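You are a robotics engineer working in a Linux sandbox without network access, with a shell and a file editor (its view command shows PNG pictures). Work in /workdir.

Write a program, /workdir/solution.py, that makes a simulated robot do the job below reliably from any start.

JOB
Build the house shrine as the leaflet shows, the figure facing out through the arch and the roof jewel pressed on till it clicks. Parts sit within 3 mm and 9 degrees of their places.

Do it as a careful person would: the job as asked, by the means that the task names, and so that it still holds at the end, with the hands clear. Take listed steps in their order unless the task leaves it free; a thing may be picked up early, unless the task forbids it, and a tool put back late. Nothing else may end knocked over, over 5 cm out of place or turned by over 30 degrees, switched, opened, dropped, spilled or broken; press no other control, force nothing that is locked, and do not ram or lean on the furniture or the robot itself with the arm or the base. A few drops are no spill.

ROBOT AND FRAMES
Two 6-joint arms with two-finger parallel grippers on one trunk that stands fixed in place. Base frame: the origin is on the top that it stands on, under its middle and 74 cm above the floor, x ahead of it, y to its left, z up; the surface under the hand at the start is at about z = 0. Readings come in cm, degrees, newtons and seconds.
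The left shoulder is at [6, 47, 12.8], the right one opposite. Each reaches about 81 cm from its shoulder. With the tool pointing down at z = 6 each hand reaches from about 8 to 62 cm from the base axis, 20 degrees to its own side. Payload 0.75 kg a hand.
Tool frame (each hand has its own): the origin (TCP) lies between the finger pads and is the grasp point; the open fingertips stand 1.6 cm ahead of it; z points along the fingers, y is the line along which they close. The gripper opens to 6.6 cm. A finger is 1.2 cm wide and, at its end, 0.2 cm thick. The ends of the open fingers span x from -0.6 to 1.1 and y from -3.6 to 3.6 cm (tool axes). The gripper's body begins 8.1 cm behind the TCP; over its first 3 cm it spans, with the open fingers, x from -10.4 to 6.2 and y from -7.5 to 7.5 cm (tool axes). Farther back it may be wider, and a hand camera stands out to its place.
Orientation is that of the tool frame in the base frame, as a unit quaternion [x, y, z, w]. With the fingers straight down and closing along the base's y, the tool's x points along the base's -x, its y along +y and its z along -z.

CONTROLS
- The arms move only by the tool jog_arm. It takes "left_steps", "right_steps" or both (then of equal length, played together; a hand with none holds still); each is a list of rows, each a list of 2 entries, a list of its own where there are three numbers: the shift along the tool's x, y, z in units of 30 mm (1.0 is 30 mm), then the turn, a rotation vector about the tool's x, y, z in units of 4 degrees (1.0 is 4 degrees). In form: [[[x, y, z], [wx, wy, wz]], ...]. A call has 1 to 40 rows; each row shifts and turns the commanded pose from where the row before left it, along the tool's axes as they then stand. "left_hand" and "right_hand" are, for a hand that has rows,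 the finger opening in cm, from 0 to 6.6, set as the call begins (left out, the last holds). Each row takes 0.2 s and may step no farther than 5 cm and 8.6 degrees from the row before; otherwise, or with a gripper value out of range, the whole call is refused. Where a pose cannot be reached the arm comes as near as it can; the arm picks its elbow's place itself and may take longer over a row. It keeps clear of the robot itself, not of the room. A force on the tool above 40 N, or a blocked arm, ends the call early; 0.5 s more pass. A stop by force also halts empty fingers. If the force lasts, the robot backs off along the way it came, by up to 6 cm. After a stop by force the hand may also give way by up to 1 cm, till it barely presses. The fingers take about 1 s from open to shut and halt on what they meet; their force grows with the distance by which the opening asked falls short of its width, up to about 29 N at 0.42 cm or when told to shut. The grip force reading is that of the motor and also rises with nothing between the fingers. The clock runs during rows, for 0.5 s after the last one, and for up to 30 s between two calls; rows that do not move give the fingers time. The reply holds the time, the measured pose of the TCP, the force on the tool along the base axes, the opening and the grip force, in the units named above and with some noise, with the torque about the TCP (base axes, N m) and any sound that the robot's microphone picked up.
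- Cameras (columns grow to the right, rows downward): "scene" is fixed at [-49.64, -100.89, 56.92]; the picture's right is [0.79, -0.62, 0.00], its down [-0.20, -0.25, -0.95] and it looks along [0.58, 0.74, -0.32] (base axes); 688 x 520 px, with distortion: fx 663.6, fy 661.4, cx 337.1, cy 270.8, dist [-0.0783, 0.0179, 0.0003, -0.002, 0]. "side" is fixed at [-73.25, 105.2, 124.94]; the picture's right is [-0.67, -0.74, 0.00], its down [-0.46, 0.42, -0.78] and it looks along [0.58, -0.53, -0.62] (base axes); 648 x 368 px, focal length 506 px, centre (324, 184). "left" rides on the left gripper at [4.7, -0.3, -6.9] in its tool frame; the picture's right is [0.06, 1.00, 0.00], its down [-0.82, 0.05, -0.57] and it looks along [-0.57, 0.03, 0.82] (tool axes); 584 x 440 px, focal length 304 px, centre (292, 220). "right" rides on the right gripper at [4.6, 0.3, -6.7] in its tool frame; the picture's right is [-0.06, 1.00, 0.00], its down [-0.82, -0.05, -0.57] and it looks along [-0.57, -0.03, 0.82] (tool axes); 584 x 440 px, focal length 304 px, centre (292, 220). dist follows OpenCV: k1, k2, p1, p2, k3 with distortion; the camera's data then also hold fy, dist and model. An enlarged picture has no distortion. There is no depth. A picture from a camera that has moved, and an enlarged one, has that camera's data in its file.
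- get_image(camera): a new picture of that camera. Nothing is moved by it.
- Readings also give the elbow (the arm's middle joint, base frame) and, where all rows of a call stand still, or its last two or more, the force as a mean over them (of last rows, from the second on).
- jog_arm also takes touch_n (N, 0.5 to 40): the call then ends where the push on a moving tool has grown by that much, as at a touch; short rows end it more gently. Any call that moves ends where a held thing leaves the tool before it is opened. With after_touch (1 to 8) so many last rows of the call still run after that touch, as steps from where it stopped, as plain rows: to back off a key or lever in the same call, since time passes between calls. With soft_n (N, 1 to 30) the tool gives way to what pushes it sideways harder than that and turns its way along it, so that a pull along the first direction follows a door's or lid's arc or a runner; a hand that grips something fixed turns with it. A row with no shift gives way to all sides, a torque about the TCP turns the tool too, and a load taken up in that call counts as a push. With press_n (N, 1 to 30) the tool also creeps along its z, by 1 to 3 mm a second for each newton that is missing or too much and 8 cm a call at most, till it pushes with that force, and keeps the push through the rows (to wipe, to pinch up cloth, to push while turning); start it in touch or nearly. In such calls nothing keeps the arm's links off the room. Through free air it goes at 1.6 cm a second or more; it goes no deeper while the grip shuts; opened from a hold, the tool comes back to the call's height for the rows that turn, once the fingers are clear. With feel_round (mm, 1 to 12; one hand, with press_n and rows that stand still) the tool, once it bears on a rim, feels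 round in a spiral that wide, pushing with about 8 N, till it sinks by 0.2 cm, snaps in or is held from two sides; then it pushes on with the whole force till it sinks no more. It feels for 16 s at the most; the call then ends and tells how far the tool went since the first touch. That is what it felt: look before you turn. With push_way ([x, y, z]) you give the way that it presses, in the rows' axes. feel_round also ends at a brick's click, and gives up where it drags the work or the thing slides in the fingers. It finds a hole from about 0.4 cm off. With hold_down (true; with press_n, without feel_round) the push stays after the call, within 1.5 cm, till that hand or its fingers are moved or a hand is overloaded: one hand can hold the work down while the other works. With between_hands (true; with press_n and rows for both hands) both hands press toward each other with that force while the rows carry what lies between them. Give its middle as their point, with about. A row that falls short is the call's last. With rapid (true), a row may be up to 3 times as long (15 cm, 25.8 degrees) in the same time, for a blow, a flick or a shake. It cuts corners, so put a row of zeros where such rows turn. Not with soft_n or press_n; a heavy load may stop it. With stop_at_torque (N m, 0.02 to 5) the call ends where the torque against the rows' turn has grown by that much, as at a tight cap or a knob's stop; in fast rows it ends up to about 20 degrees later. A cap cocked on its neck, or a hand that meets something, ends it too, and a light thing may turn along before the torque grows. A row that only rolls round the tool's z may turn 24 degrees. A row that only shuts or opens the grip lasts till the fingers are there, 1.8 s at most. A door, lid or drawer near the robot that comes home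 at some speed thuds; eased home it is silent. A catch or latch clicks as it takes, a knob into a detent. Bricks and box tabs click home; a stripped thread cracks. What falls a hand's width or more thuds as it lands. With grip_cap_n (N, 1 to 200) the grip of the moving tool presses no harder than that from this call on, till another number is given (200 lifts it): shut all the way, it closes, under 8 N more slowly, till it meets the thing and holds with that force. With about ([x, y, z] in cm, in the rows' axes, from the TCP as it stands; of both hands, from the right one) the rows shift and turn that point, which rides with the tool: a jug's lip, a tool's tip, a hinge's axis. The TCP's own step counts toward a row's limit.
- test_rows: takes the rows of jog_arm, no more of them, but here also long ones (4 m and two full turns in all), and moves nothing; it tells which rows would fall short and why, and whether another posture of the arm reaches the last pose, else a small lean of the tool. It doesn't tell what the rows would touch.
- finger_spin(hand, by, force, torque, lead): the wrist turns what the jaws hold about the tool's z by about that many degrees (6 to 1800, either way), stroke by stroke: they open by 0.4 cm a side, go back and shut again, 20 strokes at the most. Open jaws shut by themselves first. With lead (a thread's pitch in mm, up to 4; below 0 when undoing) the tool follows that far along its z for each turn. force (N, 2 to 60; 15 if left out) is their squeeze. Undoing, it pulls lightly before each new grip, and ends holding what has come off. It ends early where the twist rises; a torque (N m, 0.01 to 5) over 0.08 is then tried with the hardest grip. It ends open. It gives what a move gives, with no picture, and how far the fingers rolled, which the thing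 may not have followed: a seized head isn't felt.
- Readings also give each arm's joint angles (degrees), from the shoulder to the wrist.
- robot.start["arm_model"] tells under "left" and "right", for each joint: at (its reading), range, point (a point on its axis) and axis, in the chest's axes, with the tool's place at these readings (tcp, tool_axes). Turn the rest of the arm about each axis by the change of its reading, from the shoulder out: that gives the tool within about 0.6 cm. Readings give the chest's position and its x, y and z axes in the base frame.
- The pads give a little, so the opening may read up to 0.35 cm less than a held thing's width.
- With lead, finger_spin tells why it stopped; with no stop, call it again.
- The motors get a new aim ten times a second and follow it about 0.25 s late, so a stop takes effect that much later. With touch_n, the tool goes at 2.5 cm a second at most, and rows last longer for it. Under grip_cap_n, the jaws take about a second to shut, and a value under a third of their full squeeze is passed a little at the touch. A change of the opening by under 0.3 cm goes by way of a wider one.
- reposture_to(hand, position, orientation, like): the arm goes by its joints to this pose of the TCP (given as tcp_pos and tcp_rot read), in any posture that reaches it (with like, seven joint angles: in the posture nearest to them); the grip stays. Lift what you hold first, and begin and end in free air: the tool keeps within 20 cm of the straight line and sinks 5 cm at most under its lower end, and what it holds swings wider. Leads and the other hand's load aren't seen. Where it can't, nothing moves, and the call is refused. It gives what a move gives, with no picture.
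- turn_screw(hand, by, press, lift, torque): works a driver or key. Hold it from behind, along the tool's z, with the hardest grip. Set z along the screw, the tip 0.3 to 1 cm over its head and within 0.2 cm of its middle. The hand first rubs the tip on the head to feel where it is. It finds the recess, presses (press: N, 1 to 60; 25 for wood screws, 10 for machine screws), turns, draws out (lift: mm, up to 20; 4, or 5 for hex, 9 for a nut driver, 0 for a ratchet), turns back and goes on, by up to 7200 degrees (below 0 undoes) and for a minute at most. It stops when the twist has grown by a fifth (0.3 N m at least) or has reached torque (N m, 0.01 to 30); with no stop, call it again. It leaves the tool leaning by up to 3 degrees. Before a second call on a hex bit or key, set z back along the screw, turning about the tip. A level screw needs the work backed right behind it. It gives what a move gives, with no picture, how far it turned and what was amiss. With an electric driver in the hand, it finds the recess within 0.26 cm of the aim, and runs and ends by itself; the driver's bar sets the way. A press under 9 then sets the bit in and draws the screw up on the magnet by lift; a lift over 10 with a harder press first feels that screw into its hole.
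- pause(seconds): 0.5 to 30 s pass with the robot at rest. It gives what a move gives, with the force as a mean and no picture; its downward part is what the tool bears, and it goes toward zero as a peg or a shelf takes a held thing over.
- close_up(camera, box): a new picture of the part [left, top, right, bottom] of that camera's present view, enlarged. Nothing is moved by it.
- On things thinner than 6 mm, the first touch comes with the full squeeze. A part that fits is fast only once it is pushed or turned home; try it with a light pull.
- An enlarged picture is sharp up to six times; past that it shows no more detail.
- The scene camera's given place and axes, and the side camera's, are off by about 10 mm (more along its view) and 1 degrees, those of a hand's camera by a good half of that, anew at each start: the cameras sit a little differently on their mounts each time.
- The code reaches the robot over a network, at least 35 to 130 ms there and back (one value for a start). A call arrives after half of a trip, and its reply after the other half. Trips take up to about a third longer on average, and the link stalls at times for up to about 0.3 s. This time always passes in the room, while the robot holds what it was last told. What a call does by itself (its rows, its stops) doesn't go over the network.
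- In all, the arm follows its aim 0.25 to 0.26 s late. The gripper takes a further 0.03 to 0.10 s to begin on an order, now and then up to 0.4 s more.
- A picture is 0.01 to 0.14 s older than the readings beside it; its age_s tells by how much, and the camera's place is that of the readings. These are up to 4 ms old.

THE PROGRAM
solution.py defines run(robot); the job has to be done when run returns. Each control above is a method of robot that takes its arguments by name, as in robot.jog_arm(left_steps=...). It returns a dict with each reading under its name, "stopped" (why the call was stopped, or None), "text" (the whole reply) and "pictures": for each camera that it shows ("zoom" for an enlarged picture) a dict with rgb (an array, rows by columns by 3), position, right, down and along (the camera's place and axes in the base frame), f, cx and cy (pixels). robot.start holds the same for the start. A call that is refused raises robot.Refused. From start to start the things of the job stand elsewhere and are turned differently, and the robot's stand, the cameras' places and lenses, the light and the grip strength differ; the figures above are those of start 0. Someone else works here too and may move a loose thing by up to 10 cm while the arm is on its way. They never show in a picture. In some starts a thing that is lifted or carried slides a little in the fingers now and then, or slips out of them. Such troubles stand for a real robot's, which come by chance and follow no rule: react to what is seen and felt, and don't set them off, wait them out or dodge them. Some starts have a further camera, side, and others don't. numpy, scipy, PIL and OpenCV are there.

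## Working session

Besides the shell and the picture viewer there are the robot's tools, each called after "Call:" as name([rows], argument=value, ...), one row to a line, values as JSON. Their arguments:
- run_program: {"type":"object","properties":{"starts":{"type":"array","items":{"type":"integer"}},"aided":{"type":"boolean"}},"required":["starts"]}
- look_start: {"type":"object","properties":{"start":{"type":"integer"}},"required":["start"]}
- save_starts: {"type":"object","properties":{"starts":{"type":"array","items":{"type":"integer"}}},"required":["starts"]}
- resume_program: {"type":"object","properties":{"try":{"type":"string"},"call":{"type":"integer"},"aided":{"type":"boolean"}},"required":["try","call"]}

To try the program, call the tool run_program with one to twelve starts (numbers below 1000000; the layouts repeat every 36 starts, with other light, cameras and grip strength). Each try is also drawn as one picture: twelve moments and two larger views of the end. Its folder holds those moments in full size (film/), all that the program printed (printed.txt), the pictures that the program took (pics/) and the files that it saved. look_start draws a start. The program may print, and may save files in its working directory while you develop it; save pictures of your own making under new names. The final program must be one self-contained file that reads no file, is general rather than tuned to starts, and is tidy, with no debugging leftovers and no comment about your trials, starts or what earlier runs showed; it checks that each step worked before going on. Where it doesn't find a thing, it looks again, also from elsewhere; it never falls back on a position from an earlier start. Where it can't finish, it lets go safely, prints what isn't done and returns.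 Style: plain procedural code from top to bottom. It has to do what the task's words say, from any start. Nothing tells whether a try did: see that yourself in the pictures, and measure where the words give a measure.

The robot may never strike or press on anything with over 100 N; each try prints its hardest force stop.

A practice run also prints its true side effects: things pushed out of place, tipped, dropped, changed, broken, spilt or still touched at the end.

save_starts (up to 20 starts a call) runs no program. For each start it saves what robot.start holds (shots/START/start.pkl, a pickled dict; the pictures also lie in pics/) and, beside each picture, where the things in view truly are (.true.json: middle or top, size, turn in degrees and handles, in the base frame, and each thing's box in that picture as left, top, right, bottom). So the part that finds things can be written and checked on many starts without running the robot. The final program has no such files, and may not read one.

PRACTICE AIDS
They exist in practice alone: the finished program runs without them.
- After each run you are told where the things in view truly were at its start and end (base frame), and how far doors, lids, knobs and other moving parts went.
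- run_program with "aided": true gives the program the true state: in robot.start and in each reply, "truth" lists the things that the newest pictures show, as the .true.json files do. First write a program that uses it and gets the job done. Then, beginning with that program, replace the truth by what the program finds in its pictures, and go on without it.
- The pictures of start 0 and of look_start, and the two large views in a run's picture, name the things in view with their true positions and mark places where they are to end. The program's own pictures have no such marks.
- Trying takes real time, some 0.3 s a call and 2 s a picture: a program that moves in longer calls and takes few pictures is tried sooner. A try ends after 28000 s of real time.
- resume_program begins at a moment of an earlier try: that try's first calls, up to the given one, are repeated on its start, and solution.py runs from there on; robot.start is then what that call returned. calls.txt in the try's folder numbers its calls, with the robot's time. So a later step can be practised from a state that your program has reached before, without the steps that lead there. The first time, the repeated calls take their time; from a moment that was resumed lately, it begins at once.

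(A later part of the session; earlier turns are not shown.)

```bash
cd /workdir; cat src/g_find.py src/h_learn.py
```

```text
# ---------------------------------------------------------------- finding things

CELL = 0.5
GRID_X, GRID_Y, GRID_Z = np.arange(-12, 80, CELL), np.arange(-68, 76, CELL), np.arange(CELL / 2, 15, CELL)
GROUND = np.stack(np.meshgrid(GRID_X, GRID_Y, [0.5], indexing='ij'), -1)[:, :, 0]
LEANING = pose(R=rot('y', 29))
# The turns at which each kind is sought.
TURNS = dict(base=range(0, 360, 10), leaflet=range(-12, 13, 3), rack=range(0, 360, 6), holder=range(0, 180, 6),
             roof=range(0, 90, 10), ceiling=range(0, 90, 10))
# The turns that look much alike from afar, and are told apart from near.
SPINS = dict(base=(0, 180), rack=(0, 180), holder=(0, 180), figure=range(0, 360, 20), lotus=range(0, 90, 12), roof=range(0, 90, 10),
             post=range(0, 90, 12))
SEEN = set()
LARGE = ['leaflet', 'rack', 'holder', 'roof', 'ceiling']
SMALL = ['figure', 'candlestick 1', 'candlestick 2', 'bowl', 'lotus', 'lid', 'jewel']


def known(but=()):
    return [(SHAPES[kind_of(name)], T) for name, T in THINGS.items() if name not in but]


def usable(view, scene=()):
    """Where the picture shows neither the fingers nor the other arm nor the scene's things."""
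    mask = np.ones(view['img'].shape[:2], np.float32)
    for model, T in view['hand'] + list(scene):
        for piece in model:
            points = apply(T, piece['points'])
            if np.max((points - view['T'][:3, 3]) @ view['T'][:3, 2]) > 3:
                hull = cv2.convexHull(np.clip(project(view, points), -2e4, 2e4).astype(np.int32))
                cv2.fillConvexPoly(mask, hull, 0)
                cv2.polylines(mask, [hull], True, 0, 7)
    balls = np.concatenate(arm_balls(other(view['arm']), view['partner'], hand_balls(WIDE)) + (FIXED_BALLS,))
    depth = (balls[:, :3] - view['T'][:3, 3]) @ view['T'][:3, 2]
    for ball, far in zip(balls, depth):
        if far > ball[3] + 3:
            cv2.circle(mask, [int(v) for v in project(view, ball[:3])], int(ball[3] * view['f'] / far) + 2, 0, -1)
    return mask


def volume(views, scene=(), heights=GRID_Z):
    """For each cell over the table the mean of the tints that the views show there, and how well the table is seen."""
    total = np.zeros((len(heights), len(GRID_X), len(GRID_Y), 4), np.float32)
    seen = np.zeros(total.shape[:3], np.float32)
    for view in views:
        mask, R = usable(view, scene), view['T'][:3, :3]
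        image = tints(view, 1.0) * mask[..., None]
        lens = np.array([[view['f'], 0, view['c'][0] - 0.5], [0, view['f'], view['c'][1] - 0.5], [0, 0, 1]]) @ R.T
        depth = np.float32((GROUND - view['T'][:3, 3]) @ R[:, 2])
        for k, z in enumerate(heights):
            warp = lens @ np.c_[(0, CELL, 0), (CELL, 0, 0), (GRID_X[0], GRID_Y[0], z) - view['T'][:3, 3]]
            far = depth + np.float32((z - 0.5) * R[2, 2])
            weight = (far > 5) * (45 / np.maximum(far, 45)) ** 3
            how = dict(dsize=depth.shape[::-1], flags=cv2.INTER_LINEAR | cv2.WARP_INVERSE_MAP)
            total[k] += cv2.warpPerspective(image, warp, **how) * weight[..., None]
            seen[k] += cv2.warpPerspective(mask, warp, **how) * weight
    return np.moveaxis(total / (seen[..., None] + 0.3), 3, 0).copy(), seen[0]


def whole(name, but=()):
    """The model of a thing together with all that stands in it."""
    return SHAPES[kind_of(name)] + joined((SHAPES[kind_of(part)], T) for part, T in STORED.get(name, {}).items() if part not in but)


def probes(name):
    """Points on a thing's surface and points beside it, each with a tint and a weight."""
    if name == 'leaflet':
        inner = apply(LEANING, list(product([0], range(-20, 21, 4), (0.5, 1.5))) + list(product([0], (-20.3, 20.3), range(1, 12))))
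        outer = np.r_[list(product((-1, -2), range(-20, 21, 4), [0])), apply(LEANING, list(product([0], (-22.3, 22.3), range(1, 12))))]
        return np.r_[inner, outer], np.full(88, 3), np.repeat((1, -1), 44) / 44
    model, found = whole(name), []
    corners = np.concatenate([piece['points'] for piece in model])
    centre, size = (corners.min(0) + corners.max(0)) / 2, norm(np.ptp(corners, axis=0))
    pixels = np.random.default_rng(0).uniform(-0.5, 0.5, (500, 2)) * size
    for azimuth in range(20, 360, 45):
        back = rot('z', azimuth) @ rot('y', -40)
        view = dict(T=pose(centre + back[:, 0] * 200, back @ rot('y', -90)), f=200.0, c=np.zeros(2))
        depth, owner, stuff, normal = cast(view, pixels, [(model, np.eye(4))])
        points = view['T'][:3, 3] + rays(view, pixels) * depth[:, None]
        found.append(np.c_[points, normal, KINDS[stuff]][owner == 0])
    found = np.concatenate(found)
    points, tint, weights = [], [], []
    for t in range(3):
        alike = found[(found[:, 6] == t) & (found[:, 2] < GRID_Z[-1])]
        sides = alike[np.abs(alike[:, 5]) < 0.9]
        for part, depth, sign in ((alike, -0.2, 1), (sides, 1.1, -0.8)):
            part = part[::1 + len(part) // 70]
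            points.append(part[:, :3] + depth * (part[:, 3:6] if sign > 0 else unit(part[:, 3:6] * (1, 1, 0))))
            tint += [t] * len(part)
            weights += [sign * np.sqrt(len(alike) / len(found)) / max(len(part), 1)] * len(part)
    return np.concatenate(points), tint, weights


def peaks(cells, name, allowed=True):
    """The likeliest upright place of a thing in a volume, with its score."""
    points, tint, weights = probes(name)
    pad = 48
    cells = np.pad(cells, ((0, 0), (0, 0), (pad, pad), (pad, pad)))
    best, best_yaw = np.full(GROUND.shape[:2], -1, np.float32), np.zeros(GROUND.shape[:2])
    for yaw in TURNS.get(name, [0]):
        at = np.round(points @ rot('z', yaw).T / CELL + (pad, pad, -0.5)).astype(int)
        score = np.zeros_like(best)
        for (i, j, k), t, weight in zip(np.clip(at, 0, (2 * pad, 2 * pad, len(GRID_Z) - 1)), tint, weights):
            score += np.float32(weight) * cells[t, k, i:i + len(GRID_X), j:j + len(GRID_Y)]
        best_yaw[score > best] = yaw
        best = np.maximum(best, score)
    i, j = np.unravel_index(np.where(allowed, best, -1).argmax(), best.shape)
    return float(best[i, j]), flat(GRID_X[i], GRID_Y[j], 0, best_yaw[i, j])


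def free_ground(but=()):
    """The cells of the table within reach that nothing known stands on."""
    cells, space = GROUND.reshape(-1, 3), obstacles('left', but, partner=False)
    near = np.min([np.linalg.norm(cells - SHOULDER[h], axis=1) for h in SIDE], axis=0)
    free = (box_distance(cells, space) > 1) & (near < 70) & (near > 16) & (np.hypot(cells[:, 0], cells[:, 1]) > 8)
    if 'leaflet' in THINGS:
        local = apply(inv(THINGS['leaflet']), cells)
        free &= ((local[:, 0] < 0) | (np.abs(local[:, 1]) > 21)) & (cells[:, 0] < ROOM['wall'])
    return (free & (cells[:, 0] > 2) & (np.abs(cells[:, 1]) < 56)).reshape(GROUND.shape[:2])


def put(name, T):
    """Note where a thing is, with all that stands in it."""
    THINGS[name] = T
    for part, inside in STORED.get(name, {}).items():
        THINGS[part] = T @ inside


def forget(name):
    for part in [name] + list(STORED.get(name, {})):
        THINGS.pop(part, None)


def bounds(name, T, margin=0.0):
    """The corners of a box round a thing and all that stands in it."""
    points = np.concatenate([block_corners(kind_of(name))] + [
        apply(inside, block_corners(kind_of(part))) for part, inside in STORED.get(name, {}).items()])
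    low, high = points.min(0) - (margin, margin, 0), np.minimum(points.max(0), 25 if name != 'leaflet' else (25, 25, 12)) + margin
    return apply(T, list(product(*zip(low, high))))


def around(x, y, z, size):
    return np.array([(x + i * size, y + j * size, z) for i, j in CORNERS])


def watch(points, zoom=True, **wishes):
    """A picture of the points by whichever free hand gets a view of them, or None."""
    hands = sorted((h for h in SIDE if not ARM[h]['held']), key=lambda h: norm(np.mean(points, axis=0) - SHOULDER[h]))
    for h, make_way in product(hands, (False, True)):
        if make_way and not ARM[other(h)]['held']:
            park(other(h))
        if face(h, points, **wishes):
            return look(h, points if zoom else None)
    return None


def cover(views, times, interest):
    """Add views till the table has been seen so many times wherever it is of interest."""
    interest = interest * free_ground()
    for _ in range(8):
        need = interest * np.clip(1 - volume(views, known(), [1.0])[1] / times, 0, 1)
        need = need * cv2.GaussianBlur(need, (0, 0), 5 / CELL)
        if need.max() < 0.2:
            break
        target = GROUND[np.unravel_index(need.argmax(), need.shape)]
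        near = np.linalg.norm(GROUND - target, axis=2) < 12
        points = GROUND[near & (need > 0.2 * need.max())]
        eyes = [v['T'][:3, 3] for v in views[-3:]]
        view = watch(points[::1 + len(points) // 30], False, far=(30, 44), rise=(45, 85), unlike=eyes)
        views += [view] if view else []
        interest = np.where(near, interest * 0.8, interest)


def standing(name, T):
    """Whether a thing at a pose stands on the table the way it is meant to."""
    return name in STORED or name == 'leaflet' or lean_of(T) < 10 and T[2, 3] < 0.6


def middle_of(name):
    return np.array([0, 0, block_corners(kind_of(name))[:, 2].max() / 2])


def examine(name, T):
    """Look from near at what may be the thing. Gives the pictures, and its pose if it is."""
    kind, views, points, family = kind_of(name), [], bounds(name, T, 1.0), [name] + list(STORED.get(name, {}))
    size, upright = norm(np.ptp(points, axis=0)), standing(name, T)
    doubt = spread((0.6, 0.6, 0.1), (0.3, 0.3, 3)) if upright else spread(0.4, 3.0, lever=T[:3, :3] @ middle_of(name))
    for _ in range(2):
        fresh = []
        for rise in ((50, 75), (30, 55), (30, 70))[:3 if kind == 'figure' else 2]:
            eyes = [v['T'][:3, 3] for v in views + fresh]
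            view = watch(points, far=(18 + 0.5 * size, 30 + 0.6 * size), rise=rise, skip=family, unlike=eyes)
            fresh += [view] if view else []
        if not fresh:
            break
        views += fresh
        found = recognise(fresh, whole(name), T, doubt, SPINS.get(kind, [0]), known(family))
        if found['share'] > 0.55 and (found['share'] + found['suits'] > 0.88 or name == 'leaflet'):
            return views, found['T']
        if found['share'] < 0.3:
            break
        T = level(found['T']) if upright and name != 'leaflet' else found['T']
    return views, None


def seek(names, views, near=None):
    """Find things on the table, round a place if one is given; their likeliest places are examined from near."""
    interest = np.ones(GROUND.shape[:2]) if near is None else np.exp(-(np.linalg.norm(GROUND - near, axis=2) / 20) ** 4)
    refused = []
    for attempt in range(9):
        missing = [name for name in names if name not in THINGS]
        if not missing:
            break
        ROOM['floor'] = min(max(bounds(name, np.eye(4))[:, 2].max() for name in missing + [n for n in SMALL if n not in SEEN]), 25)
        cover(views, 2 + min(attempt, 4), interest if attempt < 3 else np.ones_like(interest))
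        cells, _ = volume(views, known())
        for name in missing:
            allowed = free_ground() & (interest > 0.3 * (attempt < 3))
            for kind, place, when in refused:
                if kind == kind_of(name) and attempt - when < 6:
                    allowed &= np.linalg.norm(GROUND - place, axis=2) > 2 + 0.5 * when
            score, T = peaks(cells, name, allowed)
            if score > 0.12:
                closer, found = examine(name, T @ LEANING if name == 'leaflet' else T)
                views += closer
                if found is None:
                    refused.append((kind_of(name), T[:3, 3], attempt))
                else:
                    put(name, found)
                    SEEN.add(name)
                    if name == 'leaflet':
                        ROOM['wall'] = found[0, 3] + 17
    ROOM['floor'] = 2.0


def require(names):
    missing = [name for name in names if name not in THINGS]
    if missing:
        raise Trouble('not found: ' + ', '.join(missing))


def tumbled(views, name, place, reach):
    """The poses round a place, however turned, at which a part best suits the views by its main tint."""
    points, kinds, weights = map(np.array, probes(name))
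    tint, middle, corner = np.bincount(kinds, np.abs(weights)).argmax(), middle_of(name), (GRID_X[0], GRID_Y[0], GRID_Z[0])
    points, weights = points[kinds == tint] - middle, weights[kinds == tint]
    alike = [([piece for piece in model if KINDS[STUFFS.index(piece['stuff'])] == tint], T) for model, T in known()]
    cells = np.moveaxis(volume(views, alike)[0][tint], 0, -1)
    odds = np.float64(cells * (np.linalg.norm(GROUND - place, axis=2) < reach)[..., None]).ravel() ** 4 + 1e-30
    centres = corner + CELL * np.transpose(np.unravel_index(DICE.choice(len(odds), 6000, p=odds / odds.sum()), cells.shape))
    angles = np.c_[DICE.uniform(0, 360, 6000), DICE.choice((0, 0, 30, 60, 80, 90, 90), 6000), DICE.uniform(0, 360, 6000)]
    turns = Rotation.from_euler('ZYZ', angles, degrees=True).as_matrix()
    for n in range(7):
        at = points @ turns.transpose(0, 2, 1) + centres[:, None]
        i, j, k = np.moveaxis(np.clip(np.round((at - corner) / CELL).astype(int), 0, np.array(cells.shape) - 1), -1, 0)
        lowest = at[:, weights > 0, 2].min(1)
        score = cells[i, j, k] @ weights + 0.2 * np.minimum(lowest, 0) - 0.02 * np.maximum(lowest - 2.5, 0)
        best = np.argsort(-score)[:100] if n == 0 else score.reshape(100, -1).argmax(1) + 40 * np.arange(100)
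        found = [pose(centres[m], turns[m]) for m in best[np.argsort(-score[best])]]
        steps = DICE.normal(size=(4000, 6)) * (1, 1, 1, 0.25, 0.25, 0.25) * 0.7 ** n * (np.arange(4000) % 40 > 0)[:, None]
        centres = np.repeat(centres[best], 40, axis=0) + steps[:, :3]
        turns = Rotation.from_rotvec(steps[:, 3:]).as_matrix() @ np.repeat(turns[best], 40, axis=0)
    distinct = []
    for T in found:
        if len(distinct) < 5 and all(norm((T - P)[:3, 3]) > 1.5 or abs(T[:3, 2] @ P[:3, 2]) < 0.9 for P in distinct):
            distinct.append(T)
    return [T @ pose(R=rot('x', flip)) @ pose(-middle) for T in distinct for flip in (0, 180) if not flip or lean_of(T) > 45]


def slots_of(name):
    """The stands that have a slot for a part, each with that slot."""
    return [(owner, slots[name]) for owner, slots in SLOTS.items() if name in slots]


def settle(name, T):
    """Note where a loose part is. One that is back in its slot belongs to the rack or the holder again."""
    THINGS[name] = T
    for owner, slot in slots_of(name):
        if norm((THINGS[owner] @ slot - T)[:3, 3]) < 0.55 and lean_of(T) < 5:
            STORED[owner][name] = slot
            put(owner, THINGS[owner])


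def find_fallen(name, place):
    """Search round a place for a part that may lie on its side, or stand on something."""
    model, middle, views, place = SHAPES[kind_of(name)], middle_of(name), [], place * (1, 1, 0)
    ROOM['floor'] = 2 * middle[2] + 2.5
    for reach in (7, 14, 30):
        size = min(reach, 12)
        for rise in ((55, 80), (35, 60), (35, 60)):
            view = watch(np.r_[around(*place, size), around(*place[:2], 2 * middle[2], size / 2)], far=(16 + size, 28 + size), rise=rise,
                         skip=list(THINGS), unlike=[v['T'][:3, 3] for v in views[-3:]])
            views += [view] if view else []
        cover(views, 2, 1.0 * (np.linalg.norm(GROUND - place, axis=2) < reach))
        found = []
        for T in [THINGS[owner] @ slot for owner, slot in slots_of(name)] + tumbled(views, name, place, reach):
            shown = [v for v in views if len(outline(v, model, T, known() + v['hand'])['t']) > 10][-4:]
            if shown:
                b = locate(shown, model, T, spread((0.5, 0.5, 0.9), 6.0, T[:3, :3], T[:3, :3] @ middle), known())
                if box_distance(apply(b['T'], [middle]), obstacles('left', partner=False))[0] > 0.3:
                    found.append((np.mean([likeness(v, model, b['T'], known()) for v in b['views']]) + b['suits'], len(found), b['T']))
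        for _, _, T in sorted(found)[:-3:-1]:
            T = examine(name, level(T) if standing(name, T) else T)[1]
            if T is not None:
                ROOM['floor'] = 2.0
                return settle(name, T)
    ROOM['floor'] = 2.0


def find_near(name, place, fallen):
    """Search round a place for a thing: standing on the table, and if it is a part, wherever it may have fallen."""
    for anyhow in (fallen, not fallen):
        if name not in THINGS and anyhow and name not in STORED:
            find_fallen(name, place)
        if name not in THINGS and not anyhow and not slots_of(name):
            seek([name], [], place)
    require([name])


# ---------------------------------------------------------------- calibrating the arms on the base

def fit_mount(h, view):
    """Find how the camera sits on the gripper from where it sees the fingers."""
    arm = ARM[h]
    model = [solid(apply(inv(arm['mount']), piece['points']), 'black', False) for piece in fingers(arm['gap'], False)]
    views = [dict(v, T=np.eye(4), img=v['img'][:int(0.6 * len(v['img']))], layers={}, hand=[]) for v in view]
    found = body(model, np.eye(4), spread((0.4, 0.4, 0.8), 0.5))
    search(views, found)
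    fit(views, [found])
    if found['share'] > 0.5:
        arm['mount'] = arm['mount'] @ inv(found['T'])


def refreshed(view):
    """The view as the present calibration places it."""
    h = view['arm']
    tool = forward(h, view['read'] + ARM[h]['offset'])
    return dict(view, T=tool @ ARM[h]['mount'], hand=[(view['hand'][0][0], tool)], white=ARM[h]['white'])


def calibrate(views, mounts):
    """Adjust joint offsets, mounts and the base's place till all sightings of the base agree."""
    sigma = np.r_[np.tile(np.r_[1.5, 1.5, 1.5, 4, 4, 4, [0.08] * 3, [0.005] * 3, [0.12] * 3], 2), 50, 50, 5]
    for _ in range(6):
        x = np.concatenate([np.r_[ARM[h]['offset'], between(mounts[h], ARM[h]['mount']), SHOULDER[h] - NOMINAL[h]] for h in SIDE] + [np.zeros(3)])
        H, g = np.diag(sigma ** -2.0), -x / sigma ** 2
        for view in views:
            if 'sighting' in view:
                h = view['arm']
                tool, axes, points = chain(h, view['read'] + ARM[h]['offset'])
                eye = tool @ ARM[h]['mount']
                seen, R = eye @ view['sighting'], tool[:3, :3]
                J, first = np.zeros((6, 33)), 15 * (h == 'right')
                J[:, first:first + 6] = np.radians(np.vstack([np.cross(axes, seen[:3, 3] - points).T, axes.T]))
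                J[:3, first + 6:first + 15] = np.c_[R, np.cross(R.T, seen[:3, 3] - eye[:3, 3]).T, np.eye(3)]
                J[3:, first + 9:first + 12] = R
                J[[0, 1, 5], [30, 31, 32]] = -1
                miss, W = between(seen, THINGS['base']), np.linalg.inv(spread((0.06, 0.06, 0.08), (0.25, 0.25, 0.12)))
                W = W / (1 + np.sqrt(miss @ W @ miss) / 5)
                H, g = H + J.T @ W @ J, g + J.T @ W @ miss
        step = np.linalg.solve(H, g)
        for h, part in zip(SIDE, (step[:15], step[15:30])):
            ARM[h]['offset'] = ARM[h]['offset'] + part[:6]
            ARM[h]['command'] = ARM[h]['command'] + part[:6]
            ARM[h]['mount'] = nudge(ARM[h]['mount'], part[6:12])
            SHOULDER[h] += part[12:]
        THINGS['base'] = nudge(THINGS['base'], np.r_[step[30:32], 0, 0, 0, step[32]])
    take_in(LINK['reply'])


def sight_base(view, guesses, doubt):
    """Note in the view where it shows the base, as seen from the camera."""
    found = max((locate([view], SHAPES['base'], guess, doubt) for guess in guesses), key=lambda b: b['share'])
    T = found['T']
    shown = np.mean(np.all(np.abs(project(view, apply(T, block_corners('base'))) / view['img'].shape[1::-1] - 0.5) < 0.5, axis=1))
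    if found['share'] > 0.72 and shown > 0.7:
        view['sighting'] = inv(view['T']) @ T
        return T
    return None


def first_sight(view):
    """Search a single view for the base."""
    _, T = peaks(volume([view])[0], 'base')
    return sight_base(view, [T @ flat(0, 0, 0, yaw) for yaw in (0, 180)], spread(1.3, 4.0))


def learn_arms():
    """Find the base, and calibrate both arms and cameras on it. Gives the views taken."""
    views, mounts = [], {h: ARM[h]['mount'] for h in SIDE}
    park('right')
    for h in SIDE:
        own, eyes = [], []
        for attempt in range(14):
            sighted = sum('sighting' in v for v in own)
            if sighted == 7:
                break
            points = apply(THINGS['base'], block_corners('base')) if 'base' in THINGS else around(28, 2, 0, 12)
            face(h, points, far=(30, 44), rise=(32, 80), unlike=eyes, skip=['base'])
            own.append(look(h))
            eyes.append(own[-1]['T'][:3, 3])
            ARM[h]['white'] = np.median([whiteness(v['img']) for v in own], axis=0).astype(np.float32)
            if attempt == 1:
                fit_mount(h, own)
                mounts[h] = ARM[h]['mount']
            own[-1] = refreshed(own[-1])
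            T = sight_base(own[-1], [THINGS['base']], spread(1.3, 2.5)) if sighted > 1 else first_sight(own[-1])
            if T is not None:
                THINGS.setdefault('base', flat(T[0, 3], T[1, 3], 0, yaw_of(T)))
                calibrate(views + own, mounts)
        if sum('sighting' in v for v in own) < 4:
            raise Trouble('the %s camera does not find the base' % h)
        views += own
        park(h)
    return [refreshed(v) for v in views]
```

```bash
cd /workdir; cat src/j_handle.py
```

```text
# ---------------------------------------------------------------- fine moves, picking up and putting down

SWING = np.array([0.8, 0.0, 1.2, 0.8, 1.0, 0.8])  # degrees that take up each joint's slack
DRAG = np.array([0.18, 0.0, 0.4, 0.17, 0.25, 0.15])
STIFFNESS = np.radians([43, 265, 227, 10, 37, 10])  # N m to a degree
STROKE = 1.2
LOST = {}


def pinned(h, goal, point, shoulder):
    """Joint angles with the given shoulder angle that put a point of the tool where the goal pose has it."""
    q, weights = inverse(h, goal), np.array([50, 50, 50, 0.7, 0.7, 2.0])
    q[1] = shoulder
    for _ in range(4):
        tool, axes, points = chain(h, q)
        miss = np.r_[apply(goal, point) - apply(tool, point), np.degrees(between(tool, goal)[3:])]
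        J = np.vstack([np.radians(np.cross(axes, apply(tool, point) - points).T), axes.T]) * (1, 0, 1, 1, 1, 1)
        q = q + np.linalg.lstsq(J * weights[:, None], miss * weights, rcond=None)[0]
    return q


def poise(h, goal, point, height):
    """Bring the shoulder, the joint with most friction, to its angle at the goal while the tool stays at a height over that.
    It keeps still during the fine moves that follow, which steer the given point of the tool."""
    arm, wanted = ARM[h], inverse(h, goal)[1]
    for _ in range(5):
        off = wanted - arm['q'][1]
        if abs(off) < 0.4:
            break
        command = led(h, [pinned(h, raised(goal, height), point, wanted)])[0]
        command[1] = wanted + np.sign(off) * max(np.sign(off) * (arm['command'] - arm['q'])[1], 0.6)
        play(h, np.linspace(arm['command'], command, 3)[1:], 1)
    low, high = (pinned(h, raised(goal, z), point, arm['q'][1]) for z in (0, STROKE))
    back = np.where(high >= low, 1, -1)
    arm['stance'] = dict(point=point, shoulder=arm['q'][1], preload=back * np.maximum(SWING - np.abs(high - low), 0), bias=-back * DRAG, strokes=0)


def height_over(h, goal):
    point = ARM[h]['stance']['point']
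    return apply(ARM[h]['tool'], point)[2] - apply(goal, point)[2]


def sink(h, goal, heights, gain=0.0, preloads=0.0, swing=0.0):
    """Move finely through heights over the goal, the shoulder turning by swing. With a gain, the bias of the commands learns
    from where the move ends. Tells the height reached."""
    arm, stance, turns = ARM[h], ARM[h]['stance'], np.linspace(0, swing, len(heights) + 1)[1:]
    rows = np.array([pinned(h, raised(goal, z), stance['point'], arm['q'][1] + turn) for z, turn in zip(heights, turns)])
    rows += stance['bias'] + np.outer(preloads, stance['preload'])
    rows[:, 1] = stance['shoulder'] + turns
    play(h, rows)
    stance['shoulder'] += swing
    stance['bias'] += gain * (arm['command'] - arm['q'] - stance['bias'])
    return height_over(h, goal)


def stroke(h, goal, height, further=()):
    """Come down to a height over the goal with each joint's slack taken up the same way; learn from it, or go on through further heights."""
    stance, heights = ARM[h]['stance'], np.r_[height + STROKE * np.array([1, 0.6, 0.24, 0]), further]
    stance['strokes'] += 1
    return sink(h, goal, heights, 0 if further else max(1 / stance['strokes'], 0.3), [1, 0.6] + [0] * (len(heights) - 2))


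def bear_down(h, goal, end, step=0.4):
    """Lower the tool to a height over the goal, never aiming far below where it is. Tells the height at which it has stopped."""
    height, stalls = height_over(h, goal), 0
    while height > end + 0.1 and stalls < 2 and not LINK['clicked']:
        before, height = height, sink(h, goal, np.linspace(height, max(height - step, end - 0.1) - 0.15 * stalls, 4)[1:])
        stalls = stalls + 1 + (LINK['reply'][h + '_ft_force'][2] > 14) if before - height < 0.1 else 0
    return height


def glide(h, goal, end):
    """Lower the tool a long way, with the shoulder too, to about a height over the goal. Tells the height at which it has stopped."""
    height, stalls = height_over(h, goal), 0
    while height > end + 0.4 and stalls < 2:
        heights = np.linspace(height, max(height - 1.3, end), 5)[1:]
        swing = inverse(h, raised(goal, heights[-1]))[1] - ARM[h]['q'][1]
        before, height = height, sink(h, goal, heights, 0.5 * (stalls == 0), swing=swing / (1 + stalls))
        stalls = stalls + 1 if before - height < 0.15 else 0
    return height


def press(h, force):
    """Push straight down with about so many newtons."""
    arm, stance = ARM[h], ARM[h]['stance']
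    tool, axes, points = chain(h, arm['q'])
    torques = -force * np.cross(axes, apply(tool, stance['point']) - points)[:, 2] / 100
    lead = np.where(SWING > 0, stance['bias'], BAND)
    play(h, np.linspace(arm['command'], arm['q'] + lead + torques / STIFFNESS, 4)[1:])


def lift_hand(h, height, pace=0.4):
    """Go straight up, as far as the arm reaches."""
    path = straight(h, ARM[h]['tool'], raised(ARM[h]['tool'], height))
    path = [q for q in path if q[2] > LOWEST[2] - 6]
    if path:
        follow(h, [path], 1, pace)


def owner_of(name):
    return next((owner for owner, parts in STORED.items() if name in parts), name)


def beside(T, but=()):
    """The models and poses of the known things round a place."""
    return known([name for name, P in THINGS.items() if name in but or norm(P[:2, 3] - T[:2, 3]) > 24])


def sight(h, name):
    """Look at a thing from the hand that hovers over it, and note its exact place. Tells whether it is there."""
    owner = owner_of(name)
    family, T = [owner] + list(STORED.get(owner, {})), THINGS[owner]
    view = look(h, bounds(owner, T, 1.5))
    found = locate([view], whole(owner), T, spread((0.4, 0.4, 0.08), (0.3, 0.3, 1.0 if owner in STORED else 2.5)), beside(T, family))
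    there = found['share'] > 0.35 and found['share'] + found['suits'] > 0.8
    if there:
        put(owner, found['T'])
    return there


def find_again(name):
    """Search for a thing that is not where it was."""
    owner = owner_of(name)
    before = THINGS[owner]
    forget(owner)
    try:
        find_near(owner, before[:3, 3], not standing(owner, before))
    finally:
        put(owner, THINGS.get(owner, before))


def hover(h, tool, opening):
    """Bring an open hand over a tool pose, the other arm making way. Tells whether it has got there."""
    park(other(h))
    set_gap(h, opening, 3)
    return go(h, inverse(h, raised(tool, LIFT)), 3)


def lower_hand(h, goal):
    """Come down on a tool pose from hovering. Tells whether nothing was in the way."""
    poise(h, goal, PINCH, 2.8)
    sink(h, goal, (2.6, 2.1, 1.7), 1.0)
    sink(h, goal, (1.3, 0.9, 0.6), 0.6)
    return bear_down(h, goal, 0.0, 0.6) < 0.35


def close_on(h, name, hold):
    """Lower the hand that hovers over a thing and shut it. Tells whether it holds the thing; if not, the hand is drawn up again."""
    arm, grip, goal = ARM[h], GRIPS[kind_of(name)], THINGS[name] @ hold
    if lower_hand(h, goal):
        off = apply(inv(arm['tool']) @ goal, PINCH) - PINCH
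        set_gap(h, 0, 5)
        if abs(arm['gap'] - grip.width + 0.1) < 0.25 + 0.08 * grip.width:
            STORED.get(owner_of(name), {}).pop(name, None)
            arm.update(held=(name, pose(off * (1, 0, 1)) @ inv(hold)), pinch=arm['gap'], skew=np.eye(4), origin=THINGS.pop(name))
            return True
        set_gap(h, grip.opening, 5)
    lift_hand(h, LIFT)
    return False


def grasp(name, target, rise):
    """Close a hand on a thing, with a grip that also suits its target. Gives the hand."""
    failed = []
    for attempt in range(5):
        _, h, hold = choose_grip(name, target, rise, THINGS, failed)
        if h is None:
            raise Trouble('no grip on the %s is within reach' % name)
        tool = THINGS[name] @ hold
        if not hover(h, tool, GRIPS[kind_of(name)].opening):
            failed.append(tool)
            continue
        if sight(h, name):
            if close_on(h, name, hold):
                return h
            failed.append(tool)
        find_again(name)
    raise Trouble('the %s could not be grasped' % name)


def held_pose(h):
    return ARM[h]['skew'] @ ARM[h]['tool'] @ ARM[h]['held'][1]


def carry(h, target, rise, shift):
    """Take the held part to its target plus a shift, at the handiest of its equivalent turns. Gives the target at that turn."""
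    name, inside = ARM[h]['held']
    grip, ARM[h]['skew'] = GRIPS[kind_of(name)], np.eye(4)
    park(other(h))
    targets = np.array([target @ flat(0, 0, 0, turn) for turn in grip.turns])
    tools = targets @ inv(inside)
    cost = strain(h, tools, rise) + crowding(tools, rise, grip.opening, obstacles(h, partner=False))
    for n in np.argsort(cost)[:np.isfinite(cost).sum()]:
        if fits_arm(h, name, tools[n], rise, THINGS) and go(h, inverse(h, moved(tools[n], shift))):
            return targets[n]
    raise Trouble('the place of the %s is out of reach' % name)


def release(h):
    """Take the strain off the held part, let go of it and draw the hand up."""
    arm = ARM[h]
    name, THINGS[arm['held'][0]] = arm['held'][0], held_pose(h)
    play(h, [arm['q'] + np.clip(arm['command'] - arm['q'], -BAND, BAND)], 1)
    arm['held'] = None
    set_gap(h, GRIPS[kind_of(name)].opening, 5)
    lift_hand(h, LIFT)


def put_down(h, place):
    """Stand the held part at a place on the table, or back where it came from."""
    name, inside = ARM[h]['held']
    place = carry(h, place, LIFT, (0, 0, 2.5))
    goal = place @ inv(inside)
    poise(h, goal, inside[:3, 3], 2.3)
    sink(h, goal, (2.0, 1.5, 1.0), 1.0)
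    bear_down(h, goal, -0.3)
    release(h)
    settle(name, pose((*THINGS[name][:2, 3], place[2, 3]), place[:3, :3]))


def shift_aside(name, site):
    """Put a small part at a handier place on the table, if there is one. Tells whether it has been moved."""
    place = resting_place(name, site)
    if place is None:
        return False
    h = grasp(name, place, LIFT)
    upright = standing(name, ARM[h]['origin'])
    lift_hand(h, LIFT)
    put_down(h, place)
    if not (upright and sight(h, name)):
        find_again(name)
    return True


def look_after_base():
    """Note where the base stands now, with all that is on it."""
    found = examine('base', THINGS['base'])[1]
    if found is None:
        find_again('base')
    put('base', level(THINGS['base'] if found is None else found))


def slide_base(site):
    """Draw the base over the table by its peg."""
    h = grasp('base', site, LIFT)
    inside = ARM[h]['held'][1]
    start = held_pose(h)
    follow(h, [inverse(h, way(start, flat(*site[:2, 3], start[2, 3], yaw_of(site)))[1:] @ inv(inside))], 2, 0.25)
    release(h)
    put('base', flat(*THINGS['base'][:2, 3], 0, yaw_of(site)))
    look_after_base()


def holder():
    return next((h for h in SIDE if ARM[h]['held']), None)


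def draw_up(h):
    """Lift the held part clear of what it may stand in; note it as lost if it has left the fingers."""
    arm, name = ARM[h], ARM[h]['held'][0]
    over = between(THINGS['base'] @ SEATS[name], held_pose(h))
    if arm['gap'] < 0.9 * arm['pinch'] - 0.15:
        LOST[name], arm['held'] = arm['tool'][:3, 3] * (1, 1, 0), None
        set_gap(h, GRIPS[kind_of(name)].opening)
    lift_hand(h, max(seat_rise(name) - over[2], 1.0) if norm(over[:2]) < 3 else LIFT)


def put_back(h):
    """Return what a hand still holds to where it was taken from."""
    if ARM[h]['held'] and ARM[h]['held'][0] == 'base':
        release(h)
    if ARM[h]['held']:
        draw_up(h)
    if ARM[h]['held']:
        put_down(h, ARM[h]['origin'])


def find_lost():
    for name in list(LOST):
        find_near(name, LOST[name], True)
        del LOST[name]


def prepare_site():
    """Bring the base to where both arms can build on it."""
    for attempt in range(5):
        try:
            if attempt:
                for h in SIDE:
                    put_back(h)
                find_lost()
                look_after_base()
            site, blockers = building_site()
            if all(shift_aside(name, site) for name in blockers) and norm(between(THINGS['base'], site)) > 0.01:
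                slide_base(site)
            if norm(between(THINGS['base'], site) * (1, 1, 1, 0, 0, 12)) < 1.5:
                return
        except Trouble as trouble:
            print(trouble)
```

```bash
cd /workdir; cat src/k_build.py src/l_main.py
```

```text
# ---------------------------------------------------------------- seating the parts

POSTS = ['post 1', 'post 2', 'post 3', 'post 4']
STORED_FLAT = list(STORED['rack'])
PANELS = {'plain': POSTS[:2], 'lattice 1': POSTS[::2], 'lattice 2': POSTS[1::2], 'arch': POSTS[2:]}
# The parts that each part stands on or in; the others stand on the base itself.
SUPPORTS = dict(PANELS, figure=['lotus'], lid=['bowl'], ceiling=POSTS, roof=['ceiling'], jewel=['roof'])
# How far a part may lie off its known place in the hand, in cm along and degrees about the tool's axes.
CARRIED, MEASURED, PUSHED = ((0.2, 0.1, 0.2), (0.7, 2.0, 0.7)), ((0.1, 0.04, 0.1), (0.4, 0.8, 0.4)), ((0.06, 0.03, 0.08), (0.3, 2.0, 0.3))


def nearest_turn(name, T, like):
    """The equivalent of a part's pose that is turned most like another."""
    turns = GRIPS[kind_of(name)].turns
    off = yaw_of(like) - yaw_of(T)
    return T @ flat(0, 0, 0, off if turns == ROUND else off - wrap(off, 360 / len(turns)))


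def seat_of(name):
    """Where a part has to go, given how its supports stand."""
    seat, supports = SEATS[name], SUPPORTS.get(name, [])
    if not supports:
        return THINGS['base'] @ seat
    meant, found = [], []
    for support in supports:
        point = seat[:3, 3] + (0, 0, GRIPS[kind_of(name)].depth)
        if len(supports) > 1:
            point[:2] = SEATS[support][:2, 3] + 0.16 * (name in PANELS) * (seat - SEATS[support])[:2, 3]
        meant.append(point)
        found.append(apply(STORED['base'][support] @ inv(SEATS[support]), point))
    meant, found = np.array(meant), np.array(found)
    a, b = ((p - p.mean(0)) @ (1, 1j, 0) for p in (meant, found))
    turn = np.degrees(np.angle(np.vdot(a, b))) if len(supports) > 1 else yaw_of(STORED['base'][supports[0]]) * (0.5 if name == 'figure' else 1)
    return THINGS['base'] @ moved(seat, np.mean(found - meant, axis=0)) @ flat(0, 0, 0, turn)


def key_points(name, T):
    """The points of a part at a pose, and of its seat, that a camera should see."""
    kind = kind_of(name)
    a, b, _, _, _ = BLOCKS[kind][0]
    ring = np.array([(i * a, j * b, 0) for i, j in CORNERS]) * (0.7 if BLOCKS[kind][0][4] else 1.05)
    top = min(BLOCKS[kind][-1][3], GRIPS[kind].tip)
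    mouth = raised(THINGS['base'] @ SEATS[name], GRIPS[kind].depth + 0.1)
    return np.r_[apply(T, ring + (0, 0, 0.5)), apply(T, ring + (0, 0, top)), apply(mouth, ring)]


def skewed_look(h, points, give):
    """A picture, placed by what is known of the arm's error at the shrine; give is the share of that error that may be left."""
    view = dict(look(h, points), skew=ARM[h]['skew'], give=give)
    move_view(view, view['skew'])
    return view


def observe(h, name, T, stay, move, give=1.0):
    """Pictures of a part at the shrine: by the other hand from where it is and from a new place, and last by the hand at the part."""
    arm, g, points = ARM[h], other(h), key_points(name, T)
    centre, size = points.mean(0), norm(np.ptp(points, axis=0))
    frame = np.r_[points + (2.5, 2.5, 1.5), points - (2.5, 2.5, 2.5), points + (2.5, -2.5, 0), points - (2.5, -2.5, 0)]
    views = [skewed_look(g, frame, give)] if stay else []
    if move:
        if ARM[g]['gap'] < WIDE - 0.5:
            set_gap(g, WIDE, 2)
        hand, depth = hand_balls(GRIPS[kind_of(name)].opening, arm['held']), T[2, 3] - (THINGS['base'] @ SEATS[name])[2, 3]
        spare = np.concatenate([np.concatenate(arm_balls(h, inverse(h, raised(arm['tool'], z)), hand)) for z in (-depth, -depth / 2, 3)])
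        ways = [camera(g)['T'][:3, 3] - centre] + [arm['tool'][:3, 0]] * (name in STORED_FLAT) if stay else [arm['tool'][:3, 1]]
        face(g, points, far=(14 + 0.5 * size, 22 + 0.7 * size), rise=(10, 35) if name in ('ceiling', 'roof') else (22, 48), skip=[name],
             unlike=[centre + direction * (1, 1, 0) for direction in ways], spare=spare)
        ARM[g]['skew'] = np.eye(4)
        views.append(skewed_look(g, frame, max(give, 1.0)))
    for view in views:
        then = forward(h, view['partner'])
        view.update(drift=then @ inv(arm['tool']), hand=view['hand'] + [(fingers(arm['gap']), arm['skew'] @ then)])
    return views + [dict(skewed_look(h, frame, give), drift=np.eye(4))]


def anchor(view, name, guess, pivot, others):
    """Move a view so that it shows the shrine where that is noted. Gives the camera as a body that may give about the pivot."""
    base, shift, turn = THINGS['base'], 0.3 * view['give'], 0.5 * view['give']
    found = locate([view], whole('base', [name]), base, spread(shift, turn, lever=pivot - base[:3, 3]), others + [(SHAPES[kind_of(name)], guess)])
    view['anchored'] = found['share'] > 0.5
    M = base @ inv(found['T']) if view['anchored'] else np.eye(4)
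    move_view(view, M)
    return dict(body(None, pose(pivot), spread(shift, turn)), T=M @ pose(pivot))


def support_body(views, name, scene):
    """A support as a body to be fitted. A post stands upright in its hole, or leans outward where the views clearly show that."""
    doubt, found = spread(0.05, (0.8, 0.8, 2.0)), []
    if name not in POSTS:
        return body(SHAPES[kind_of(name)], flat(*THINGS[name][:3, 3], yaw_of(THINGS[name])), doubt)
    i, j = CORNERS[POSTS.index(name)]
    foot = THINGS['base'] @ raised(SEATS[name], 1)
    for axis, degrees in [('x', 0)] + [(axis, sign * lean) for axis, sign in (('x', -j), ('y', i)) for lean in (3.5, 5.5, 7.5)]:
        found.append(body(SHAPES['post'], foot @ pose(R=rot(axis, degrees)) @ flat(0, 0, -1, yaw_of(STORED['base'][name])), doubt))
        fit([view for view in views if view['anchored']], found[-1:], scene)
        if found[0]['share'] > 0.7 or found[0]['counts'][:, 1].sum() < 40:
            break
    best = max(found, key=lambda b: b['share'])
    return best if best['share'] > max(0.7, found[0]['share'] + 0.15) else found[0]


def leaning():
    return [post for post in POSTS if post in STORED['base'] and lean_of(STORED['base'][post]) > 2.8]


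def gauge(name, views, guess, doubt, held, least, yaws=(0,)):
    """Measure a part at the shrine together with its supports and the errors of the arms. Gives its pose, or None where less than
    the least share of its edges is found."""
    base, model, supports = THINGS['base'], SHAPES[kind_of(name)], SUPPORTS.get(name, [])
    others, pivot = beside(base, ['base', name] + list(STORED['base'])), key_points(name, guess)[-4:].mean(0)
    cameras = [anchor(view, name, guess, pivot, others) for view in views]
    keep = [n for n, view in enumerate(views) if view['anchored'] or held and view is views[-1]]
    if len(keep) < 1 + held:
        return None
    views, cameras = [views[n] for n in keep], [cameras[n] for n in keep]
    ride = cameras[-1]['T'] @ pose(-pivot) if held else np.eye(4)
    wider = doubt + spread(0.12 * views[-1]['give'], 0.2)
    part = recognise(views, model, ride @ guess, wider, yaws, others + [(whole('base', [name]), base)])
    part.update(guess=guess if len(yaws) == 1 else inv(ride) @ part['T'], doubt=doubt, held=held)
    bodies = [part, body(whole('base', [name] + supports), base, spread(0.005, 0.02))]
    bodies += [support_body(views, s, others + [(model, part['T']), (whole('base', [name, s]), base)]) for s in supports]
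    fit(views, bodies, others, cameras, (9, 6, 4, 3, 2.5) if name in PANELS else (6, 4, 3, 2.5))
    if part['share'] < least:
        return None
    for support, b in zip(supports, bodies[2:]):
        STORED['base'][support] = nearest_turn(support, inv(base) @ b['T'], SEATS[support])
    for view, b in zip(views, cameras):
        ARM[view['arm']]['skew'] = b['T'] @ pose(-pivot) @ view['skew']
    put('base', base)
    return part['T']


def measure_held(h, stay, move, doubt, give, least=0.45, yaws=(0,)):
    """Find how the held part lies in the hand, and how the hand stands to the shrine. Tells whether the part was seen."""
    arm, name = ARM[h], ARM[h]['held'][0]
    views = observe(h, name, held_pose(h), stay, move, give)
    tool, T = arm['skew'] @ arm['tool'], held_pose(h)
    T = gauge(name, views, T, spread(*doubt, tool[:3, :3], apply(tool, PINCH) - T[:3, 3]), True, least, yaws)
    if T is not None:
        arm['held'] = (name, inv(arm['skew'] @ arm['tool']) @ T)
    return T is not None


def goal_of(h, seat):
    """The tool's pose, as it is read, when the held part sits in the seat."""
    name, inside = ARM[h]['held']
    return inv(ARM[h]['skew']) @ nearest_turn(name, seat, held_pose(h)) @ inv(inside)


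def misfit(name, T):
    """How far a part's pose is off its seat: sideways, upward (cm) and turned (degrees)."""
    seat = seat_of(name)
    off = between(seat, nearest_turn(name, T, seat))
    return norm(off[:2]), off[2], np.degrees(norm(off[3:]))


def line_up(h, roving):
    """Measure the held part over its seat and learn the stroke that will take it in; a roving partner looks from two new places.
    Gives the seat."""
    name = ARM[h]['held'][0]
    depth, yaws = GRIPS[kind_of(name)].depth, dict(lotus=(-30, -15, 0, 15, 30), figure=(-20, 0, 20)).get(name, [0])
    if not any(measure_held(h, n > 0 or not roving, n > 0 or roving, [np.multiply(d, 1 + n) for d in CARRIED], 1 + n / 2, yaws=yaws) for n in range(3)):
        raise Trouble('the %s is not seen at the shrine' % name)
    if leaning():
        raise Trouble('the %s leans' % leaning()[0])
    goal = goal_of(h, seat_of(name))
    poise(h, raised(goal, depth - 0.3), ARM[h]['held'][1][:3, 3], 2.4)
    for _ in range(3):
        stroke(h, goal, depth + 1.0)
    if not (measure_held(h, True, roving, MEASURED, 0.4, yaws=[yaw / 2 for yaw in yaws]) or measure_held(h, True, True, CARRIED, 1.0, 0.35, yaws)):
        raise Trouble('the %s is not seen over its seat' % name)
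    stroke(h, goal_of(h, seat_of(name)), depth + 0.7)
    return seat_of(name)


def feed_panel(h, seat):
    """Feed a panel down its grooves. Tells whether both have taken it: one that has missed turns in the fingers or pushes a post aside."""
    name, inside = ARM[h]['held']
    for _ in range(10):
        if not (measure_held(h, True, False, PUSHED, 0.3, 0.35) or measure_held(h, True, True, PUSHED, 1.0, 0.3)):
            return False
        goal, tops = goal_of(h, seat), [apply(THINGS[post], (0, 0, 13)) for post in PANELS[name]]
        height, twist = height_over(h, goal), np.degrees(between(inside, ARM[h]['held'][1])[4])
        if abs(twist) > 1.6 or (norm(tops[0] - tops[1]) - 9) * height / 12 > 0.22:
            return False
        if height < 9.6:
            glide(h, goal, 0.7)
            return True
        if height > 11.72:
            moves = bear_down(h, goal, height - 0.2, 0.22) < height - 0.08
        elif height > 11.2:
            moves = bear_down(h, goal, height - 0.7, 0.35) < height - 0.48
        else:
            moves = glide(h, goal, 8.7) < 9.5
        if not moves:
            return False
    return False


def click_home(h):
    """Press the held jewel on, a little harder each time, till it clicks."""
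    for force in (6, 9, 12):
        if not LINK['clicked']:
            press(h, force)


def insert(h, seat):
    """Lower the lined-up part into its seat. Tells whether it can be let go there."""
    name = ARM[h]['held'][0]
    depth = GRIPS[kind_of(name)].depth
    start = depth + (0.6 if name in PANELS else 0.35)
    stroke(h, goal_of(h, seat), start, [start - z for z in (0.0, 0.2, 0.35, 0.5, 0.7)])
    if name in PANELS and not feed_panel(h, seat):
        return False
    bear_down(h, goal_of(h, seat), -0.2)
    if LINK['clicked']:
        return True
    measure_held(h, True, False, PUSHED, 0.4, 0.35)
    side, up, _ = misfit(name, held_pose(h))
    if name in PANELS:
        return True
    if side > 0.35 or up > depth - 0.27:
        return False
    if name == 'jewel':
        click_home(h)
        return True
    if up > 0.2:
        press(h, 6)
    return misfit(name, held_pose(h))[1] < 0.35


def right_post(post):
    """Push a leaning post back with the shut fingers of a free hand, till it stands up."""
    outward = unit(THINGS[post][:3, 2] * (1, 1, 0))
    start = moved(THINGS['base'] @ SEATS[post], 4.4 * outward)
    _, h, hold = choose_grip('prod', start, LIFT, {**THINGS, 'prod': start})
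    if h and hover(h, start @ hold, GRIPS['prod'].opening) and sight(h, post):
        upright = THINGS['base'] @ SEATS[post]
        goal, space = moved(upright, 4.4 * outward) @ hold, obstacles(h, things={post: upright}, partner=False)
        if lower_hand(h, goal):
            for push in np.arange(0.4, 4.5, 0.4):
                if clearance(h, ARM[h]['q'], hand_balls(ARM[h]['gap']), space)[0] > 0.45:
                    sink(h, moved(goal, -push * outward), [0.0])
        lift_hand(h, LIFT)
    STORED['base'][post] = SEATS[post]
    put('base', level(THINGS['base']))


def set_in(h):
    """Take the held part to the shrine, and try till it is in its seat."""
    name = ARM[h]['held'][0]
    for post in leaning():
        right_post(post)
    kind, seat = kind_of(name), seat_of(name)
    away = unit((seat - THINGS['base'] @ SEATS['halo'])[:3, 3] * (1, 1, 0)) * (kind in ('lotus', 'figure', 'post'))
    carry(h, seat, seat_rise(name), away + (0, 0, GRIPS[kind].depth + 2.8))
    for attempt in range(10):
        seat = line_up(h, attempt % 2 == 0)
        if insert(h, seat):
            return
        lift_hand(h, GRIPS[kind].depth + 2.0 - height_over(h, goal_of(h, seat)))
    raise Trouble('the %s does not go into its seat' % name)


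def confirm(h, name):
    """Look at a part that has been let go, and note how it stands on the shrine. Tells whether it is in its seat."""
    guess = nearest_turn(name, seat_of(name), THINGS[name])
    for n in range(3):
        T = gauge(name, observe(h, name, guess, True, n > 0), guess, spread(0.12 * (1 + n), 1.5 * (1 + n)), False, 0.5 - 0.1 * n)
        if T is not None and (n == 2 or np.all(np.less(misfit(name, T), (0.3, 0.3, 8)))):
            base = THINGS['base']
            STORED['base'][name] = nearest_turn(name, inv(base) @ T, SEATS[name])
            put('base', level(nudge(base, sum(between(base, inv(ARM[g]['skew']) @ base) for g in SIDE) / 4)))
            return np.all(np.less(misfit(name, THINGS[name]), (0.35, 0.35, 9))) and not leaning()
    LOST[name] = THINGS.pop(name)[:3, 3]
    return False


def fetch(name):
    """Take a part up from wherever it is. Gives the hand."""
    find_lost()
    seat, rise = seat_of(name), seat_rise(name)
    if name in SMALL and name not in STORED['base'] and choose_grip(name, seat, rise, THINGS)[0] > 7:
        shift_aside(name, THINGS['base'])
    h = grasp(name, seat, rise)
    draw_up(h)
    return h


def seat_part(name):
    """Put a part in its place on the shrine."""
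    for attempt in range(4):
        try:
            if attempt:
                if holder():
                    draw_up(holder())
                find_lost()
                look_after_base()
            h = holder() or fetch(name)
            set_in(h)
            release(h)
            seated = confirm(h, name)
            if LINK['clicked'] if name == 'jewel' else seated:
                return
        except Trouble as trouble:
            print(trouble)
    raise Trouble('the %s is not in its seat' % name)


# ---------------------------------------------------------------- the job

FAILURES = (Trouble, ArithmeticError, LookupError, ValueError, cv2.error)


def let_go(h):
    """Lower what a hand still holds onto whatever is under it, and open the fingers."""
    if ARM[h]['held']:
        name, inside = ARM[h]['held']
        goal = raised(ARM[h]['tool'], -held_pose(h)[2, 3])
        poise(h, ARM[h]['tool'], inside[:3, 3], 0.0)
        glide(h, goal, 0.0)
        release(h)


def run(robot):
    connect(robot)
    done = []
    try:
        views = learn_arms()
        for names in (LARGE, SMALL):
            seek(names, views)
            require(names)
        prepare_site()
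        for name in SEATS:
            seat_part(name)
            done.append(name)
    except FAILURES + (robot.Refused,) as failure:
        print('Stopped:', failure)
    for step, h in product((put_back, let_go, park), SIDE):
        try:
            step(h)
        except FAILURES + (robot.Refused,) as failure:
            print('While clearing the hands:', failure)
    left = [name for name in SEATS if name not in done]
    print('Not done: ' + ', '.join(left) if left else 'The shrine is built, and the jewel has clicked.')
```

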